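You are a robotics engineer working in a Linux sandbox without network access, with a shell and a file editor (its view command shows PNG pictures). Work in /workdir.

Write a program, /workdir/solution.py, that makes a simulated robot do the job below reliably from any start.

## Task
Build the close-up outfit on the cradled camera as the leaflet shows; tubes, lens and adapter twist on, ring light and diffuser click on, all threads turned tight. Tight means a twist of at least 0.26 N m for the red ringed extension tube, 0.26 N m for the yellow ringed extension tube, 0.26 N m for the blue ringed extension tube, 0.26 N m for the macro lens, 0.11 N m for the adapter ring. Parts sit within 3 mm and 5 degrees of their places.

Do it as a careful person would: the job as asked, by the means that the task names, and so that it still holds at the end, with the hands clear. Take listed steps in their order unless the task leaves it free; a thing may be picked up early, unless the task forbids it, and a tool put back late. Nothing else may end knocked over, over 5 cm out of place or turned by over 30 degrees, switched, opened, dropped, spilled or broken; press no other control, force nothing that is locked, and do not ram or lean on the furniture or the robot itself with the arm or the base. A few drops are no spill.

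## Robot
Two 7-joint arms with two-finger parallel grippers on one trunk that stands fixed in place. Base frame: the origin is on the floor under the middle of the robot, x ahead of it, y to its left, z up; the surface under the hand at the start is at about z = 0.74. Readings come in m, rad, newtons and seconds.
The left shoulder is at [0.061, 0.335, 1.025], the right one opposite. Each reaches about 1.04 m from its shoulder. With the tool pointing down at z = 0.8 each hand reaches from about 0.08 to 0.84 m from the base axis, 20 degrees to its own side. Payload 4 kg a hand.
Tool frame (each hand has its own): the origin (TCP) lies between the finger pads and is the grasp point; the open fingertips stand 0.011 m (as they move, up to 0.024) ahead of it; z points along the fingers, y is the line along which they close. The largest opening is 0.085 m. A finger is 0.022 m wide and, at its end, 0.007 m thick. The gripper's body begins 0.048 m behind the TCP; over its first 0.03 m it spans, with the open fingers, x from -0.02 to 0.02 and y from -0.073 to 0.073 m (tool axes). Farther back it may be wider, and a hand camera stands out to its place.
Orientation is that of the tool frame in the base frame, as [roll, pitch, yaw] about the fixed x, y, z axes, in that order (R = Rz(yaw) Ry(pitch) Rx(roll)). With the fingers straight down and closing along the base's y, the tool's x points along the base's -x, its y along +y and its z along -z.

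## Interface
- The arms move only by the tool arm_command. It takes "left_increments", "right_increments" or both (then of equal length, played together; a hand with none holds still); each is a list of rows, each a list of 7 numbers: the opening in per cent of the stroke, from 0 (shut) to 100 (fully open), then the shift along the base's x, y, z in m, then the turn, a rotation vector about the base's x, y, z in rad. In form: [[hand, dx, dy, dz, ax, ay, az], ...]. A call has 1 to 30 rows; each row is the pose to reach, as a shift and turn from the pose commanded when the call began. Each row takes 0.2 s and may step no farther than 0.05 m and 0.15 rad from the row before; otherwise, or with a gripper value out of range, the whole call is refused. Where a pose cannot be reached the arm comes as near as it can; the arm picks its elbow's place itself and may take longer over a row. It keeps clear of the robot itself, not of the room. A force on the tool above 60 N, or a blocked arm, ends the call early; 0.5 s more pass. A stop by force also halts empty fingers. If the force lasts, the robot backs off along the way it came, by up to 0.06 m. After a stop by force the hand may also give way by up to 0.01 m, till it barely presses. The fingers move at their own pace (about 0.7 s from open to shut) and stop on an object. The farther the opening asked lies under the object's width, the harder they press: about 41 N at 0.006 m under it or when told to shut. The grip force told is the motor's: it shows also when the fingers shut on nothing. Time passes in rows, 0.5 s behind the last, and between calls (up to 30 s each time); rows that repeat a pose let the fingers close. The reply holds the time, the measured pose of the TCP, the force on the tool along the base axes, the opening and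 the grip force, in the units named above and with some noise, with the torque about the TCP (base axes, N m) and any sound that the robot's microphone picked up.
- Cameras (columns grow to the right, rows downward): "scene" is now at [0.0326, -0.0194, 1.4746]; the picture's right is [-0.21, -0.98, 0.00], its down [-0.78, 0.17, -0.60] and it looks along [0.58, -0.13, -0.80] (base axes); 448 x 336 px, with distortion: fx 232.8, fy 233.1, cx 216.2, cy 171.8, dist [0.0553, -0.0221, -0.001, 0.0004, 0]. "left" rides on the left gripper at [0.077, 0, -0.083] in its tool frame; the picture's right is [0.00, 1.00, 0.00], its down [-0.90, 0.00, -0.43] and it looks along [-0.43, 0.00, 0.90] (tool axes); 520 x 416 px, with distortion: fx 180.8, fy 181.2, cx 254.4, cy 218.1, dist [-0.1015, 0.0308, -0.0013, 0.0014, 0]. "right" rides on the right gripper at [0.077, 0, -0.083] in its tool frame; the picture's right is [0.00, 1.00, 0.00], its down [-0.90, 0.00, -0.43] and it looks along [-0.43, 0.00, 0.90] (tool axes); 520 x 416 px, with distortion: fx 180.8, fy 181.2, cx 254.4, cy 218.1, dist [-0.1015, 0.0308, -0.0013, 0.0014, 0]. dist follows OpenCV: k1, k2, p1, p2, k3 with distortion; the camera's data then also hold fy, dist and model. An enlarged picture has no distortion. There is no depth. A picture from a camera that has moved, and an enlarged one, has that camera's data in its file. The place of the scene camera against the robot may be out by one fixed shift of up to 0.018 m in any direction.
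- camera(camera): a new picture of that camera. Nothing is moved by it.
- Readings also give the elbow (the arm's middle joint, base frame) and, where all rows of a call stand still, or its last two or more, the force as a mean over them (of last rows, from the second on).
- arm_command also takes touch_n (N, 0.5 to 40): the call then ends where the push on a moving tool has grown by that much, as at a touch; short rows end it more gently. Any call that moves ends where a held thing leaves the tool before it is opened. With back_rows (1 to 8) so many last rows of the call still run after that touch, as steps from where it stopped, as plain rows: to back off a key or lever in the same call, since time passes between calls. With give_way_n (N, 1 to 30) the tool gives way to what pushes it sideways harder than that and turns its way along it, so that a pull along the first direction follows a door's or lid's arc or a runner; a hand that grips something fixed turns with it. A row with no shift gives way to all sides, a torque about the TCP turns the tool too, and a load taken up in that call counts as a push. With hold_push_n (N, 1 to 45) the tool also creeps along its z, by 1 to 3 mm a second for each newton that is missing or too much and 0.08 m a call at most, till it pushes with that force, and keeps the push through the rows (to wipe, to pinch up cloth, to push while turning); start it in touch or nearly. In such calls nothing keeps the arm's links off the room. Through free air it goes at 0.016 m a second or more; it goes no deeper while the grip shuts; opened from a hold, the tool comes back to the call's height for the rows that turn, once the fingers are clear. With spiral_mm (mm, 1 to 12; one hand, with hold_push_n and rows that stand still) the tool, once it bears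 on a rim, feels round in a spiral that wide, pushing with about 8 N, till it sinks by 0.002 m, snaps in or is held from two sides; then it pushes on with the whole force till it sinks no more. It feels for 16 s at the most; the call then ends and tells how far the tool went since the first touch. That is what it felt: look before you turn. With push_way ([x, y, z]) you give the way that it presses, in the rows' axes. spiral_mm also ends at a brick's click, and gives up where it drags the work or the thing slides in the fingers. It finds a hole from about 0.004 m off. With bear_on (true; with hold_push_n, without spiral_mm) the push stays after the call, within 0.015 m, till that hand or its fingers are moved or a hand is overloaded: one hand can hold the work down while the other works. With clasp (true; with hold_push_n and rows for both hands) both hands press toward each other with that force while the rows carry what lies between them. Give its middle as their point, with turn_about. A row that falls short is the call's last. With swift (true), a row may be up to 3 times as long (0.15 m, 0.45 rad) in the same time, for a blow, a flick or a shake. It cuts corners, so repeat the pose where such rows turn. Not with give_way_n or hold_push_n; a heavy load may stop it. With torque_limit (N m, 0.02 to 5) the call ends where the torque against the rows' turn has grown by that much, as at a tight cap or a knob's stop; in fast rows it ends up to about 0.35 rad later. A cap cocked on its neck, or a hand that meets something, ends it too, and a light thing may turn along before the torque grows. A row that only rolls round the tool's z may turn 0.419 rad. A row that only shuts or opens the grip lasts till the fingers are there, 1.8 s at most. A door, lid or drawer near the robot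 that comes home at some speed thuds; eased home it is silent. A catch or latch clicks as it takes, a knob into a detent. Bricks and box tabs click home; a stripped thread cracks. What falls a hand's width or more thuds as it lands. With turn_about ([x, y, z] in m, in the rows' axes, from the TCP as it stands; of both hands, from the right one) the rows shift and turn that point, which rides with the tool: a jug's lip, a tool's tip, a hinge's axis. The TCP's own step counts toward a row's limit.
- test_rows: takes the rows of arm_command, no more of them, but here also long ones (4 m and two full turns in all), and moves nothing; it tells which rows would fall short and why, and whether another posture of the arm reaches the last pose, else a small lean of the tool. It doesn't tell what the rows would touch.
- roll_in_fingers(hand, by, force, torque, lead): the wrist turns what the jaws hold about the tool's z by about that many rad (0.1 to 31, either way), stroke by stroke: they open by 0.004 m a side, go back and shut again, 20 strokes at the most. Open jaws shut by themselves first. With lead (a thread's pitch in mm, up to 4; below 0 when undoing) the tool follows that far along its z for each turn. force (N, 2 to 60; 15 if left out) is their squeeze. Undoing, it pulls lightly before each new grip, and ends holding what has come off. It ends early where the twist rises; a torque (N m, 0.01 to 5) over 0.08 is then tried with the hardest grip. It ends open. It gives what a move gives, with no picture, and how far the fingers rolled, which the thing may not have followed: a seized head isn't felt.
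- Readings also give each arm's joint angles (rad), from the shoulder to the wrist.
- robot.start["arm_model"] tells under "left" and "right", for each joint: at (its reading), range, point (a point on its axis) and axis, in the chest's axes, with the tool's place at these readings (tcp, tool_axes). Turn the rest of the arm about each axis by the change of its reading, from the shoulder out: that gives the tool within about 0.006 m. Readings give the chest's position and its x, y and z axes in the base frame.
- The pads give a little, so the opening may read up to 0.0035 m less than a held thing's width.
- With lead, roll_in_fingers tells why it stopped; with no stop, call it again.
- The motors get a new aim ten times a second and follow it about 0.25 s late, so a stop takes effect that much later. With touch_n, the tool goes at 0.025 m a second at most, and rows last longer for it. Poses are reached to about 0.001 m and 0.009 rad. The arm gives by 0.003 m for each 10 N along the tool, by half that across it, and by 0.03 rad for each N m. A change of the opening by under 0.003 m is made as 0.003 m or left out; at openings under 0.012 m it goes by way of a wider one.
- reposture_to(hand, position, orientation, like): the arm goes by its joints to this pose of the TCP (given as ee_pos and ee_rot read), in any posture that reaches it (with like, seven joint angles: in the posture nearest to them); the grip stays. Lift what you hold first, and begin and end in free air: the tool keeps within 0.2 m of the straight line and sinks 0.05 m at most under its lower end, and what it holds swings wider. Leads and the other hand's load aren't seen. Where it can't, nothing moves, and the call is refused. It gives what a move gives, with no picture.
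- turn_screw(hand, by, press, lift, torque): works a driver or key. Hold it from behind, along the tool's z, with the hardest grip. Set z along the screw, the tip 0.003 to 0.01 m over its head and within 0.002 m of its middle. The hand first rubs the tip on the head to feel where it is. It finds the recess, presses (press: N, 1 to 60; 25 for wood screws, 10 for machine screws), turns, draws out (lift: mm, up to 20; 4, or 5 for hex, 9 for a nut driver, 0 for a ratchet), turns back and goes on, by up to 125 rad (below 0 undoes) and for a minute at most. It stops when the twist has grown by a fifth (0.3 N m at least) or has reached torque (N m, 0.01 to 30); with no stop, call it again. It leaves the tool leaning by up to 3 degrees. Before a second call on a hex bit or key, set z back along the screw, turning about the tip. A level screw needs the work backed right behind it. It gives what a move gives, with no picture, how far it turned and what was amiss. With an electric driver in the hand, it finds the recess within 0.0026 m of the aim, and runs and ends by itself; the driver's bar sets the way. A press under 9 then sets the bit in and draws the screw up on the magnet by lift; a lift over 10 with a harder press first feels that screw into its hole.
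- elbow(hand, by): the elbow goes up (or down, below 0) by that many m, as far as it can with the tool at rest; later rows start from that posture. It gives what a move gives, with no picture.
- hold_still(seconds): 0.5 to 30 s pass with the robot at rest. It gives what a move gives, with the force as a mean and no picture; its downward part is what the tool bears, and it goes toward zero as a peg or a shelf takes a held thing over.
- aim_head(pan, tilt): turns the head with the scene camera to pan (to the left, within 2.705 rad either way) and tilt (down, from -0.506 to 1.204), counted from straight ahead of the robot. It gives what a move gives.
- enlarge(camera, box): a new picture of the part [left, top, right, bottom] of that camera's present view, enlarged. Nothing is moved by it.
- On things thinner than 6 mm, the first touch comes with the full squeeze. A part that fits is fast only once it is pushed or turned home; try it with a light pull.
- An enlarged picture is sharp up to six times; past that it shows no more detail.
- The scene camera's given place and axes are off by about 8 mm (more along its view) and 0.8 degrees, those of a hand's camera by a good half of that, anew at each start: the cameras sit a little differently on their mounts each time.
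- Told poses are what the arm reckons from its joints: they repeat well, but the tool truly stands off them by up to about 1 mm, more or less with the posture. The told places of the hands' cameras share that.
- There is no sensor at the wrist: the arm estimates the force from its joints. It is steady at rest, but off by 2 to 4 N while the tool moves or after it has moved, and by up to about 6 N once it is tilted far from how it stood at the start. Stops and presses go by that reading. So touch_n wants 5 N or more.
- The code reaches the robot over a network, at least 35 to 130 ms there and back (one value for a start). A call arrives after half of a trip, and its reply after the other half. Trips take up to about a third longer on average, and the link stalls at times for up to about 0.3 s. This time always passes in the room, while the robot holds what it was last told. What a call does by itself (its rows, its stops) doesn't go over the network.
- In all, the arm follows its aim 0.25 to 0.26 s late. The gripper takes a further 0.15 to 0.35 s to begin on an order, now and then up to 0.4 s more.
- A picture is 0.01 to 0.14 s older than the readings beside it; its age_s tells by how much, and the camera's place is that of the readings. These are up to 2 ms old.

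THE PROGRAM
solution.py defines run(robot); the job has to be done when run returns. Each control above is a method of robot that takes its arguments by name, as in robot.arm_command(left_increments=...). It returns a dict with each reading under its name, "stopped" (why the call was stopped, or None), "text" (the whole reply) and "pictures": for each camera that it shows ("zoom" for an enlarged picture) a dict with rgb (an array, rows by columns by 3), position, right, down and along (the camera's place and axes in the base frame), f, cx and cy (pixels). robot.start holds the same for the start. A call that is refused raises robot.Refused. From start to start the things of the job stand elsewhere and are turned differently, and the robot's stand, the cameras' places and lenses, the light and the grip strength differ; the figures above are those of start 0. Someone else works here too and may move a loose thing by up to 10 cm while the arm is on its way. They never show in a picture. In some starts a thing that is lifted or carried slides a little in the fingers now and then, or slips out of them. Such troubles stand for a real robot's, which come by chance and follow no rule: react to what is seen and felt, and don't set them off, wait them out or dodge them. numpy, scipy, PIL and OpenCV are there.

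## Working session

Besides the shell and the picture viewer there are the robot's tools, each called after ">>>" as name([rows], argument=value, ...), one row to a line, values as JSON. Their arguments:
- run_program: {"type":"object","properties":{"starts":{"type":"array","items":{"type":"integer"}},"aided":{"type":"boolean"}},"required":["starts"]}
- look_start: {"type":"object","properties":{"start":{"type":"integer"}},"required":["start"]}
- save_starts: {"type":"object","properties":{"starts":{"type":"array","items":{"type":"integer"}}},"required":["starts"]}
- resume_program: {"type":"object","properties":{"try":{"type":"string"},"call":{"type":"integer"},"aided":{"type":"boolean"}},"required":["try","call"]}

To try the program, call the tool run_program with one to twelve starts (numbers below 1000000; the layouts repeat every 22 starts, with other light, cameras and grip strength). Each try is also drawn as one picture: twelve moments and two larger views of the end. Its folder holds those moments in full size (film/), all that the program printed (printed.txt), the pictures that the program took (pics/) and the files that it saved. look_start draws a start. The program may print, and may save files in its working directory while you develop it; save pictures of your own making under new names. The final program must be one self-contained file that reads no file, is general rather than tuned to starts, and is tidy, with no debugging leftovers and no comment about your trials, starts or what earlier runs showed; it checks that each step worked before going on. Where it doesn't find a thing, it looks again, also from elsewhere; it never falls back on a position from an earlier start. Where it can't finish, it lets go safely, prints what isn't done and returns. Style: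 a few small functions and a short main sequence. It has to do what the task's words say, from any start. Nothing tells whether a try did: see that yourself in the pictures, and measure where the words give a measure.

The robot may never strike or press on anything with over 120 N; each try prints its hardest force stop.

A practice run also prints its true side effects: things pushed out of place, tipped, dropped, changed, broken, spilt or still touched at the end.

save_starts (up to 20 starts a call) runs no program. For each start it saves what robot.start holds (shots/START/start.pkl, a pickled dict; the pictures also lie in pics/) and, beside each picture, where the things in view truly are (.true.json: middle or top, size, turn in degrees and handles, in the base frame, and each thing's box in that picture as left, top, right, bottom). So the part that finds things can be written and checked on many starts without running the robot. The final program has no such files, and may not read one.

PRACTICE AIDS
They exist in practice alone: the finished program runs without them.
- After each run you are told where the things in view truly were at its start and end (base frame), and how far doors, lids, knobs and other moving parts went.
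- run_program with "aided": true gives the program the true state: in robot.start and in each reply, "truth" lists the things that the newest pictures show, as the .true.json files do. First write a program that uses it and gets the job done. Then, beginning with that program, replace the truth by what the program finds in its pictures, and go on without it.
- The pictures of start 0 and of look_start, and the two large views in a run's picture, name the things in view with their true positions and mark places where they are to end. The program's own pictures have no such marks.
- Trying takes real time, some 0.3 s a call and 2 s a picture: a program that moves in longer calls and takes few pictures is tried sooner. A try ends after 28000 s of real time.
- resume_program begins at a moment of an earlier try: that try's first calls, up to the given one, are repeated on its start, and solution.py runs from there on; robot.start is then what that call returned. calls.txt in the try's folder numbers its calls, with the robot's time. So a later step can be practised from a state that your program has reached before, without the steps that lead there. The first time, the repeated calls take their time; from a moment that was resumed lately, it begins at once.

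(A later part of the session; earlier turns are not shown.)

>>> run_program(starts=[70001,70002,70003,70004,70005,70006,70007,70008,70009,70010,70011,70012])

```text
start 70001: the program ran to its end; ended at 610 s after 284 calls; force stops 0; side effects: none; picture: runs/036_start70001/film.png
truly, at the start (base frame, m): red ringed extension tube middle [0.478, 0.154, 0.767], turned -170.0 degrees; yellow ringed extension tube middle [0.739, 0.013, 0.76], turned -49.0 degrees; blue ringed extension tube middle [0.759, 0.12, 0.757], turned -84.0 degrees; macro lens middle [0.499, -0.223, 0.778], turned 5.0 degrees; adapter ring middle [0.645, -0.09, 0.758], turned -90.0 degrees; ring light middle [0.648, -0.248, 0.756], turned 73.0 degrees; diffuser ring middle [0.727, -0.13, 0.756], turned -90.0 degrees; blue plug middle [0.499, 0.41, 0.746], turned -90.0 degrees; cradled camera body middle [0.547, -0.065, 0.774], turned -90.0 degrees; red plug middle [0.499, 0.45, 0.746], turned -90.0 degrees; close-up work board middle [0.615, -0.065, 0.755], turned -90.0 degrees; blue lead middle [0.67, 0.41, 0.743]; red lead middle [0.67, 0.45, 0.743]; white plug middle [0.5, -0.53, 0.745], turned -90.0 degrees; green plug middle [0.497, -0.564, 0.746], turned -90.0 degrees; white lead middle [0.67, -0.53, 0.743]
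truly, at the end (base frame, m): red ringed extension tube middle [0.54, -0.069, 0.807], turned 130.0 degrees; yellow ringed extension tube middle [0.54, -0.069, 0.835], turned -113.0 degrees; blue ringed extension tube middle [0.54, -0.069, 0.852], turned -147.0 degrees; macro lens middle [0.54, -0.069, 0.886], turned -57.0 degrees; adapter ring middle [0.54, -0.069, 0.922], turned -91.0 degrees; ring light middle [0.54, -0.069, 0.933], turned 71.0 degrees; diffuser ring middle [0.54, -0.069, 0.944], turned -91.0 degrees; cradled camera body middle [0.547, -0.065, 0.774], turned -91.0 degrees; close-up work board middle [0.615, -0.065, 0.755], turned -90.0 degrees; red plug middle [0.499, 0.45, 0.746], turned -90.0 degrees; white plug middle [0.5, -0.53, 0.745], turned -90.0 degrees; blue plug middle [0.499, 0.41, 0.746], turned -90.0 degrees; green plug middle [0.497, -0.564, 0.746], turned -90.0 degrees
the diffuser does not sit right; trying again

start 70002: the program ran to its end; ended at 585 s after 258 calls; force stops 0; side effects: none; picture: runs/036_start70002/film.png
truly, at the start (base frame, m): red ringed extension tube middle [0.551, 0.211, 0.765], turned -5.0 degrees; yellow ringed extension tube middle [0.65, 0.161, 0.76], turned -33.0 degrees; blue ringed extension tube middle [0.757, 0.114, 0.757], turned -168.0 degrees; macro lens middle [0.456, -0.137, 0.778], turned 86.0 degrees; adapter ring middle [0.708, 0.029, 0.758], turned -26.0 degrees; ring light middle [0.657, -0.224, 0.756], turned 1.0 degrees; diffuser ring middle [0.727, -0.08, 0.756], turned -90.0 degrees; cradled camera body middle [0.547, -0.015, 0.774], turned -90.0 degrees; blue plug middle [0.5, 0.46, 0.746], turned -90.0 degrees; close-up work board middle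 [0.615, -0.015, 0.755], turned -90.0 degrees; red plug middle [0.5, 0.5, 0.746], turned -90.0 degrees; blue lead middle [0.67, 0.46, 0.743]
truly, at the end (base frame, m): red ringed extension tube middle [0.54, -0.019, 0.807], turned -67.0 degrees; yellow ringed extension tube middle [0.54, -0.019, 0.835], turned -102.0 degrees; blue ringed extension tube middle [0.54, -0.019, 0.852], turned 131.0 degrees; macro lens middle [0.54, -0.019, 0.886], turned 25.0 degrees; adapter ring middle [0.54, -0.019, 0.922], turned -28.0 degrees; ring light middle [0.54, -0.019, 0.933], turned -1.0 degrees; diffuser ring middle [0.54, -0.019, 0.944], turned -90.0 degrees; cradled camera body middle [0.547, -0.015, 0.774], turned -91.0 degrees; white plug middle [0.5, -0.48, 0.745], turned -90.0 degrees; red plug middle [0.5, 0.5, 0.746], turned -90.0 degrees; blue plug middle [0.5, 0.46, 0.746], turned -90.0 degrees; green plug middle [0.497, -0.514, 0.746], turned -90.0 degrees; close-up work board middle [0.615, -0.015, 0.755], turned -90.0 degrees; yellow plug middle [0.489, -0.551, 0.747], turned -90.0 degrees
the diffuser is not seen where it should be
the diffuser is not seen where it should be; trying again

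start 70003: the program ran to its end; ended at 541 s after 236 calls; force stops 0; side effects: none; picture: runs/036_start70003/film.png
truly, at the start (base frame, m): red ringed extension tube middle [0.541, 0.078, 0.768], turned 0.0 degrees; yellow ringed extension tube middle [0.638, 0.061, 0.76], turned 94.0 degrees; blue ringed extension tube middle [0.731, -0.297, 0.757], turned -66.0 degrees; macro lens middle [0.463, 0.039, 0.778], turned -178.0 degrees; adapter ring middle [0.645, -0.14, 0.758], turned -90.0 degrees; ring light middle [0.628, -0.315, 0.756], turned 166.0 degrees; diffuser ring middle [0.727, -0.18, 0.756], turned -90.0 degrees; white plug middle [0.5, -0.58, 0.745], turned -90.0 degrees; cradled camera body middle [0.547, -0.115, 0.774], turned -90.0 degrees; green plug middle [0.497, -0.614, 0.746], turned -90.0 degrees; blue plug middle [0.499, 0.36, 0.746], turned -90.0 degrees; yellow plug middle [0.489, -0.651, 0.747], turned -90.0 degrees; close-up work board middle [0.615, -0.115, 0.755], turned -90.0 degrees; white lead middle [0.67, -0.58, 0.743]; green lead middle [0.67, -0.615, 0.743]; blue lead middle [0.67, 0.36, 0.743]
truly, at the end (base frame, m): red ringed extension tube middle [0.54, -0.119, 0.807], turned -61.0 degrees; yellow ringed extension tube middle [0.54, -0.119, 0.835], turned 30.0 degrees; blue ringed extension tube middle [0.54, -0.119, 0.852], turned -127.0 degrees; macro lens middle [0.54, -0.119, 0.886], turned 121.0 degrees; adapter ring middle [0.54, -0.119, 0.922], turned -88.0 degrees; ring light middle [0.54, -0.119, 0.933], turned 166.0 degrees; diffuser ring middle [0.54, -0.119, 0.944], turned -91.0 degrees; cradled camera body middle [0.547, -0.115, 0.774], turned -90.0 degrees; close-up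 work board middle [0.615, -0.115, 0.755], turned -90.0 degrees; red plug middle [0.499, 0.4, 0.746], turned -90.0 degrees; blue plug middle [0.499, 0.36, 0.746], turned -90.0 degrees
the diffuser is not seen where it should be
the diffuser is not seen where it should be; trying again

start 70004: the program ran to its end; ended at 494 s after 217 calls; force stops 0; side effects: none; picture: runs/036_start70004/film.png
truly, at the start (base frame, m): red ringed extension tube middle [0.48, 0.113, 0.765], turned 39.0 degrees; yellow ringed extension tube middle [0.618, 0.034, 0.76], turned -62.0 degrees; blue ringed extension tube middle [0.634, -0.054, 0.757], turned -79.0 degrees; macro lens middle [0.452, 0.019, 0.778], turned -100.0 degrees; adapter ring middle [0.645, -0.14, 0.758], turned -90.0 degrees; ring light middle [0.664, -0.334, 0.755], turned 107.0 degrees; diffuser ring middle [0.727, -0.18, 0.756], turned -90.0 degrees; cradled camera body middle [0.547, -0.115, 0.774], turned -90.0 degrees; blue plug middle [0.499, 0.36, 0.746], turned -90.0 degrees; close-up work board middle [0.615, -0.115, 0.755], turned -90.0 degrees; red plug middle [0.499, 0.4, 0.746], turned -90.0 degrees; blue lead middle [0.67, 0.36, 0.743]; red lead middle [0.67, 0.4, 0.743]; white plug middle [0.5, -0.58, 0.745], turned -90.0 degrees; green plug middle [0.497, -0.614, 0.746], turned -90.0 degrees
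truly, at the end (base frame, m): red ringed extension tube middle [0.54, -0.119, 0.807], turned -22.0 degrees; yellow ringed extension tube middle [0.54, -0.119, 0.835], turned -125.0 degrees; blue ringed extension tube middle [0.54, -0.119, 0.852], turned -141.0 degrees; macro lens middle [0.54, -0.119, 0.886], turned -164.0 degrees; adapter ring middle [0.54, -0.119, 0.922], turned -91.0 degrees; ring light middle [0.54, -0.119, 0.933], turned 110.0 degrees; diffuser ring middle [0.54, -0.119, 0.944], turned -89.0 degrees; cradled camera body middle [0.547, -0.115, 0.774], turned -91.0 degrees; close-up work board middle [0.615, -0.115, 0.755], turned -90.0 degrees; red plug middle [0.499, 0.4, 0.746], turned -90.0 degrees; blue plug middle [0.499, 0.36, 0.746], turned -90.0 degrees

start 70005: the program ran to its end; ended at 531 s after 237 calls; force stops 0; side effects: none; picture: runs/036_start70005/film.png
truly, at the start (base frame, m): red ringed extension tube middle [0.487, 0.086, 0.768], turned -69.0 degrees; yellow ringed extension tube middle [0.629, 0.095, 0.76], turned 28.0 degrees; blue ringed extension tube middle [0.705, 0.008, 0.757], turned -153.0 degrees; macro lens middle [0.503, -0.165, 0.778], turned 86.0 degrees; adapter ring middle [0.645, -0.09, 0.758], turned -90.0 degrees; ring light middle [0.641, -0.25, 0.756], turned -23.0 degrees; diffuser ring middle [0.727, -0.13, 0.756], turned -90.0 degrees; cradled camera body middle [0.547, -0.065, 0.774], turned -90.0 degrees; close-up work board middle [0.615, -0.065, 0.755], turned -90.0 degrees; blue plug middle [0.499, 0.41, 0.746], turned -90.0 degrees; blue lead middle [0.67, 0.41, 0.743]; red plug middle [0.499, 0.45, 0.746], turned -90.0 degrees; white plug middle [0.5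, -0.53, 0.745], turned -90.0 degrees; red lead middle [0.67, 0.45, 0.743]
truly, at the end (base frame, m): red ringed extension tube middle [0.54, -0.068, 0.807], turned -133.0 degrees; yellow ringed extension tube middle [0.54, -0.068, 0.835], turned -38.0 degrees; blue ringed extension tube middle [0.54, -0.068, 0.852], turned 140.0 degrees; macro lens middle [0.54, -0.068, 0.886], turned 24.0 degrees; adapter ring middle [0.54, -0.068, 0.922], turned -92.0 degrees; ring light middle [0.54, -0.068, 0.933], turned -23.0 degrees; diffuser ring middle [0.54, -0.068, 0.944], turned -89.0 degrees; cradled camera body middle [0.547, -0.065, 0.774], turned -91.0 degrees; close-up work board middle [0.615, -0.065, 0.755], turned -90.0 degrees; red plug middle [0.499, 0.45, 0.746], turned -90.0 degrees; white plug middle [0.5, -0.53, 0.745], turned -90.0 degrees; blue plug middle [0.499, 0.41, 0.746], turned -90.0 degrees; green plug middle [0.497, -0.564, 0.746], turned -90.0 degrees

start 70006: the program ran to its end; ended at 559 s after 248 calls; force stops 0; side effects: none; picture: runs/036_start70006/film.png
truly, at the start (base frame, m): red ringed extension tube middle [0.508, 0.153, 0.768], turned -32.0 degrees; yellow ringed extension tube middle [0.663, 0.116, 0.76], turned -4.0 degrees; blue ringed extension tube middle [0.602, 0.189, 0.757], turned -177.0 degrees; macro lens middle [0.514, -0.274, 0.77], turned -52.0 degrees; adapter ring middle [0.758, 0.059, 0.758], turned 83.0 degrees; ring light middle [0.695, -0.213, 0.756], turned -117.0 degrees; diffuser ring middle [0.727, -0.08, 0.756], turned -90.0 degrees; cradled camera body middle [0.547, -0.015, 0.774], turned -90.0 degrees; close-up work board middle [0.615, -0.015, 0.755], turned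 -90.0 degrees; blue plug middle [0.499, 0.46, 0.746], turned -90.0 degrees; red plug middle [0.499, 0.5, 0.746], turned -90.0 degrees; blue lead middle [0.67, 0.46, 0.743]
truly, at the end (base frame, m): red ringed extension tube middle [0.54, -0.019, 0.807], turned -95.0 degrees; yellow ringed extension tube middle [0.54, -0.019, 0.835], turned -68.0 degrees; blue ringed extension tube middle [0.54, -0.019, 0.852], turned 115.0 degrees; macro lens middle [0.54, -0.019, 0.886], turned -114.0 degrees; adapter ring middle [0.54, -0.019, 0.922], turned 83.0 degrees; ring light middle [0.54, -0.019, 0.933], turned -118.0 degrees; diffuser ring middle [0.54, -0.019, 0.944], turned -89.0 degrees; cradled camera body middle [0.547, -0.015, 0.774], turned -91.0 degrees; white plug middle [0.5, -0.48, 0.745], turned -90.0 degrees; red plug middle [0.499, 0.5, 0.746], turned -90.0 degrees; blue plug middle [0.499, 0.46, 0.746], turned -90.0 degrees; green plug middle [0.497, -0.514, 0.746], turned -90.0 degrees; close-up work board middle [0.615, -0.015, 0.755], turned -90.0 degrees; yellow plug middle [0.489, -0.551, 0.747], turned -90.0 degrees
the diffuser does not come up
the diffuser is not seen where it should be; trying again

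start 70007: the program ran to its end; ended at 496 s after 222 calls; force stops 0; side effects: none; picture: runs/036_start70007/film.png
truly, at the start (base frame, m): red ringed extension tube middle [0.575, 0.019, 0.768], turned 151.0 degrees; yellow ringed extension tube middle [0.75, -0.072, 0.76], turned 44.0 degrees; blue ringed extension tube middle [0.756, 0.021, 0.757], turned 169.0 degrees; macro lens middle [0.551, -0.432, 0.77], turned 171.0 degrees; adapter ring middle [0.634, -0.113, 0.758], turned -25.0 degrees; ring light middle [0.669, -0.386, 0.755], turned 36.0 degrees; diffuser ring middle [0.727, -0.23, 0.756], turned -90.0 degrees; cradled camera body middle [0.547, -0.165, 0.774], turned -90.0 degrees; blue plug middle [0.5, 0.31, 0.746], turned -90.0 degrees; close-up work board middle [0.615, -0.165, 0.755], turned -90.0 degrees; red plug middle [0.5, 0.35, 0.746], turned -90.0 degrees
truly, at the end (base frame, m): red ringed extension tube middle [0.54, -0.169, 0.807], turned 88.0 degrees; yellow ringed extension tube middle [0.54, -0.169, 0.835], turned -18.0 degrees; blue ringed extension tube middle [0.54, -0.169, 0.852], turned 105.0 degrees; macro lens middle [0.54, -0.169, 0.886], turned 106.0 degrees; adapter ring middle [0.54, -0.169, 0.922], turned -25.0 degrees; ring light middle [0.54, -0.169, 0.933], turned 36.0 degrees; diffuser ring middle [0.54, -0.169, 0.944], turned -90.0 degrees; cradled camera body middle [0.547, -0.165, 0.774], turned -91.0 degrees; close-up work board middle [0.615, -0.165, 0.755], turned -90.0 degrees

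start 70008: the program ran to its end; ended at 507 s after 233 calls; force stops 0; side effects: none; picture: runs/036_start70008/film.png
truly, at the start (base frame, m): red ringed extension tube middle [0.454, 0.143, 0.766], turned -133.0 degrees; yellow ringed extension tube middle [0.758, -0.234, 0.76], turned 2.0 degrees; blue ringed extension tube middle [0.701, 0.001, 0.757], turned 156.0 degrees; macro lens middle [0.54, -0.263, 0.778], turned -17.0 degrees; adapter ring middle [0.645, -0.09, 0.758], turned -90.0 degrees; ring light middle [0.64, -0.217, 0.756], turned -90.0 degrees; diffuser ring middle [0.727, -0.13, 0.756], turned -90.0 degrees; cradled camera body middle [0.547, -0.065, 0.774], turned -90.0 degrees; close-up work board middle [0.615, -0.065, 0.755], turned -90.0 degrees; blue plug middle [0.499, 0.41, 0.746], turned -90.0 degrees; white plug middle [0.5, -0.53, 0.745], turned -90.0 degrees; red plug middle [0.499, 0.45, 0.746], turned -90.0 degrees; green plug middle [0.497, -0.564, 0.746], turned -90.0 degrees
truly, at the end (base frame, m): red ringed extension tube middle [0.54, -0.069, 0.807], turned 166.0 degrees; yellow ringed extension tube middle [0.54, -0.069, 0.835], turned -58.0 degrees; blue ringed extension tube middle [0.54, -0.069, 0.852], turned 95.0 degrees; macro lens middle [0.54, -0.069, 0.886], turned -81.0 degrees; adapter ring middle [0.54, -0.069, 0.922], turned -90.0 degrees; ring light middle [0.54, -0.069, 0.933], turned -89.0 degrees; diffuser ring middle [0.54, -0.069, 0.944], turned -90.0 degrees; cradled camera body middle [0.547, -0.065, 0.774], turned -91.0 degrees; close-up work board middle [0.615, -0.065, 0.755], turned -90.0 degrees; red plug middle [0.499, 0.45, 0.746], turned -90.0 degrees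; white plug middle [0.5, -0.53, 0.745], turned -90.0 degrees; blue plug middle [0.499, 0.41, 0.746], turned -90.0 degrees; green plug middle [0.497, -0.564, 0.746], turned -90.0 degrees
the blue tube is not seen where it should be
the blue tube is not seen where it should be; trying again

start 70009: the program ran to its end; ended at 538 s after 243 calls; force stops 0; side effects: none; picture: runs/036_start70009/film.png
truly, at the start (base frame, m): red ringed extension tube middle [0.551, -0.003, 0.768], turned 35.0 degrees; yellow ringed extension tube middle [0.806, -0.11, 0.76], turned -102.0 degrees; blue ringed extension tube middle [0.789, -0.359, 0.757], turned -116.0 degrees; macro lens middle [0.527, -0.353, 0.778], turned -101.0 degrees; adapter ring middle [0.695, -0.19, 0.758], turned -90.0 degrees; ring light middle [0.685, -0.364, 0.756], turned 79.0 degrees; diffuser ring middle [0.777, -0.23, 0.756], turned -90.0 degrees; cradled camera body middle [0.597, -0.165, 0.774], turned -90.0 degrees; white plug middle [0.55, -0.63, 0.745], turned -90.0 degrees; close-up work board middle [0.665, -0.165, 0.755], turned -90.0 degrees; green plug middle [0.547, -0.664, 0.746], turned -90.0 degrees; blue plug middle [0.55, 0.31, 0.746], turned -90.0 degrees; yellow plug middle [0.539, -0.701, 0.747], turned -90.0 degrees; white lead middle [0.72, -0.63, 0.743]; red plug middle [0.55, 0.35, 0.746], turned -90.0 degrees
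truly, at the end (base frame, m): red ringed extension tube middle [0.59, -0.169, 0.807], turned -26.0 degrees; yellow ringed extension tube middle [0.59, -0.169, 0.835], turned -164.0 degrees; blue ringed extension tube middle [0.59, -0.169, 0.852], turned -171.0 degrees; macro lens middle [0.59, -0.169, 0.886], turned -163.0 degrees; adapter ring middle [0.59, -0.169, 0.922], turned -90.0 degrees; ring light middle [0.59, -0.169, 0.933], turned 77.0 degrees; diffuser ring middle [0.59, -0.169, 0.944], turned -93.0 degrees; cradled camera body middle [0.597, -0.165, 0.774], turned -91.0 degrees; close-up work board middle [0.665, -0.165, 0.755], turned -90.0 degrees
the diffuser does not sit right; trying again

start 70010: the program ran to its end; ended at 580 s after 255 calls; force stops 0; side effects: none; picture: runs/036_start70010/film.png
truly, at the start (base frame, m): red ringed extension tube middle [0.46, -0.071, 0.768], turned -102.0 degrees; yellow ringed extension tube middle [0.66, 0.194, 0.76], turned -177.0 degrees; blue ringed extension tube middle [0.712, 0.096, 0.757], turned -98.0 degrees; macro lens middle [0.576, -0.168, 0.778], turned -178.0 degrees; adapter ring middle [0.645, 0.01, 0.758], turned -90.0 degrees; ring light middle [0.691, -0.17, 0.756], turned -95.0 degrees; diffuser ring middle [0.727, -0.03, 0.756], turned -90.0 degrees; cradled camera body middle [0.547, 0.035, 0.774], turned -90.0 degrees; close-up work board middle [0.615, 0.035, 0.755], turned -90.0 degrees; white plug middle [0.5, -0.43, 0.745], turned -90.0 degrees; green plug middle [0.497, -0.464, 0.746], turned -90.0 degrees; yellow plug middle [0.489, -0.501, 0.747], turned -90.0 degrees; blue plug middle [0.499, 0.51, 0.746], turned -90.0 degrees; white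 lead middle [0.67, -0.43, 0.743]; green lead middle [0.67, -0.465, 0.743]; close-up leaflet middle [0.895, 0.095, 0.873], turned -89.0 degrees
truly, at the end (base frame, m): red ringed extension tube middle [0.54, 0.031, 0.807], turned -164.0 degrees; yellow ringed extension tube middle [0.54, 0.031, 0.835], turned 129.0 degrees; blue ringed extension tube middle [0.54, 0.031, 0.852], turned -159.0 degrees; macro lens middle [0.54, 0.031, 0.886], turned 121.0 degrees; adapter ring middle [0.54, 0.031, 0.922], turned -89.0 degrees; ring light middle [0.54, 0.031, 0.933], turned -93.0 degrees; diffuser ring middle [0.54, 0.031, 0.944], turned -88.0 degrees; white plug middle [0.5, -0.43, 0.745], turned -90.0 degrees; green plug middle [0.497, -0.464, 0.746], turned -90.0 degrees; red plug middle [0.499, 0.55, 0.746], turned -90.0 degrees; blue plug middle [0.499, 0.51, 0.746], turned -90.0 degrees; yellow plug middle [0.489, -0.501, 0.747], turned -90.0 degrees; cradled camera body middle [0.547, 0.035, 0.774], turned -90.0 degrees; white lead middle [0.67, -0.43, 0.743]
the yellow tube is not seen where it should be
the yellow tube is not seen where it should be; trying again

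start 70011: the program ran to its end; ended at 542 s after 251 calls; force stops 0; side effects: none; picture: runs/036_start70011/film.png
truly, at the start (base frame, m): red ringed extension tube middle [0.505, 0.118, 0.768], turned 87.0 degrees; yellow ringed extension tube middle [0.623, 0.151, 0.759], turned -68.0 degrees; blue ringed extension tube middle [0.63, 0.009, 0.757], turned -11.0 degrees; macro lens middle [0.496, -0.327, 0.77], turned -71.0 degrees; adapter ring middle [0.645, -0.09, 0.758], turned -90.0 degrees; ring light middle [0.683, -0.274, 0.756], turned 114.0 degrees; diffuser ring middle [0.727, -0.13, 0.756], turned -90.0 degrees; cradled camera body middle [0.547, -0.065, 0.774], turned -90.0 degrees; close-up work board middle [0.615, -0.065, 0.755], turned -90.0 degrees; white plug middle [0.5, -0.53, 0.745], turned -90.0 degrees; green plug middle [0.497, -0.564, 0.746], turned -90.0 degrees; blue plug middle [0.5, 0.41, 0.746], turned -90.0 degrees; white lead middle [0.67, -0.53, 0.743]; red plug middle [0.5, 0.45, 0.746], turned -90.0 degrees; yellow plug middle [0.489, -0.601, 0.747], turned -90.0 degrees
truly, at the end (base frame, m): red ringed extension tube middle [0.54, -0.069, 0.807], turned 25.0 degrees; yellow ringed extension tube middle [0.54, -0.069, 0.835], turned -136.0 degrees; blue ringed extension tube middle [0.54, -0.069, 0.852], turned -73.0 degrees; macro lens middle [0.54, -0.069, 0.886], turned -134.0 degrees; adapter ring middle [0.54, -0.069, 0.922], turned -106.0 degrees; ring light middle [0.54, -0.069, 0.933], turned 112.0 degrees; diffuser ring middle [0.54, -0.069, 0.944], turned -91.0 degrees; cradled camera body middle [0.547, -0.065, 0.774], turned -91.0 degrees; close-up work board middle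 [0.615, -0.065, 0.755], turned -90.0 degrees; red plug middle [0.5, 0.45, 0.746], turned -90.0 degrees; white plug middle [0.5, -0.53, 0.745], turned -90.0 degrees; blue plug middle [0.5, 0.41, 0.746], turned -90.0 degrees; green plug middle [0.497, -0.564, 0.746], turned -90.0 degrees

start 70012: the program ran to its end; ended at 541 s after 236 calls; force stops 0; side effects: none; picture: runs/036_start70012/film.png
truly, at the start (base frame, m): red ringed extension tube middle [0.598, 0.193, 0.768], turned -48.0 degrees; yellow ringed extension tube middle [0.776, 0.167, 0.76], turned -92.0 degrees; blue ringed extension tube middle [0.715, 0.05, 0.757], turned -90.0 degrees; macro lens middle [0.582, -0.123, 0.778], turned -27.0 degrees; adapter ring middle [0.695, -0.04, 0.758], turned -90.0 degrees; ring light middle [0.74, -0.221, 0.756], turned -91.0 degrees; diffuser ring middle [0.777, -0.08, 0.756], turned -90.0 degrees; cradled camera body middle [0.597, -0.015, 0.774], turned -90.0 degrees; white plug middle [0.55, -0.48, 0.745], turned -90.0 degrees; close-up work board middle [0.665, -0.015, 0.755], turned -90.0 degrees; green plug middle [0.547, -0.514, 0.746], turned -90.0 degrees
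truly, at the end (base frame, m): red ringed extension tube middle [0.59, -0.019, 0.807], turned -111.0 degrees; yellow ringed extension tube middle [0.59, -0.019, 0.835], turned -154.0 degrees; blue ringed extension tube middle [0.59, -0.019, 0.852], turned -153.0 degrees; macro lens middle [0.59, -0.019, 0.886], turned -91.0 degrees; adapter ring middle [0.59, -0.019, 0.922], turned -91.0 degrees; ring light middle [0.59, -0.019, 0.933], turned -92.0 degrees; diffuser ring middle [0.59, -0.019, 0.944], turned -96.0 degrees; white plug middle [0.55, -0.48, 0.745], turned -90.0 degrees; cradled camera body middle [0.597, -0.015, 0.774], turned -91.0 degrees; green plug middle [0.547, -0.514, 0.746], turned -90.0 degrees; red plug middle [0.55, 0.5, 0.746], turned -90.0 degrees; blue plug middle [0.55, 0.46, 0.746], turned -90.0 degrees; yellow plug middle [0.539, -0.551, 0.747], turned -90.0 degrees
```

```bash
cd /workdir && cmp solution.py dev/main.py && echo same; python3 -m py_compile solution.py && echo compiles; wc -l solution.py; grep -nE "open\(|truth|pickle|imwrite|\.save\(|np\.load|TODO|debug" solution.py; grep -nE "^(import|from) " solution.py
```

```text
same
compiles
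762 solution.py
2:from collections import namedtuple
3:from contextlib import suppress
4:from itertools import product
6:import cv2
7:import numpy as np
8:from scipy.ndimage import maximum_filter1d
9:from scipy.optimize import least_squares
10:from scipy.spatial.transform import Rotation as Rot
```

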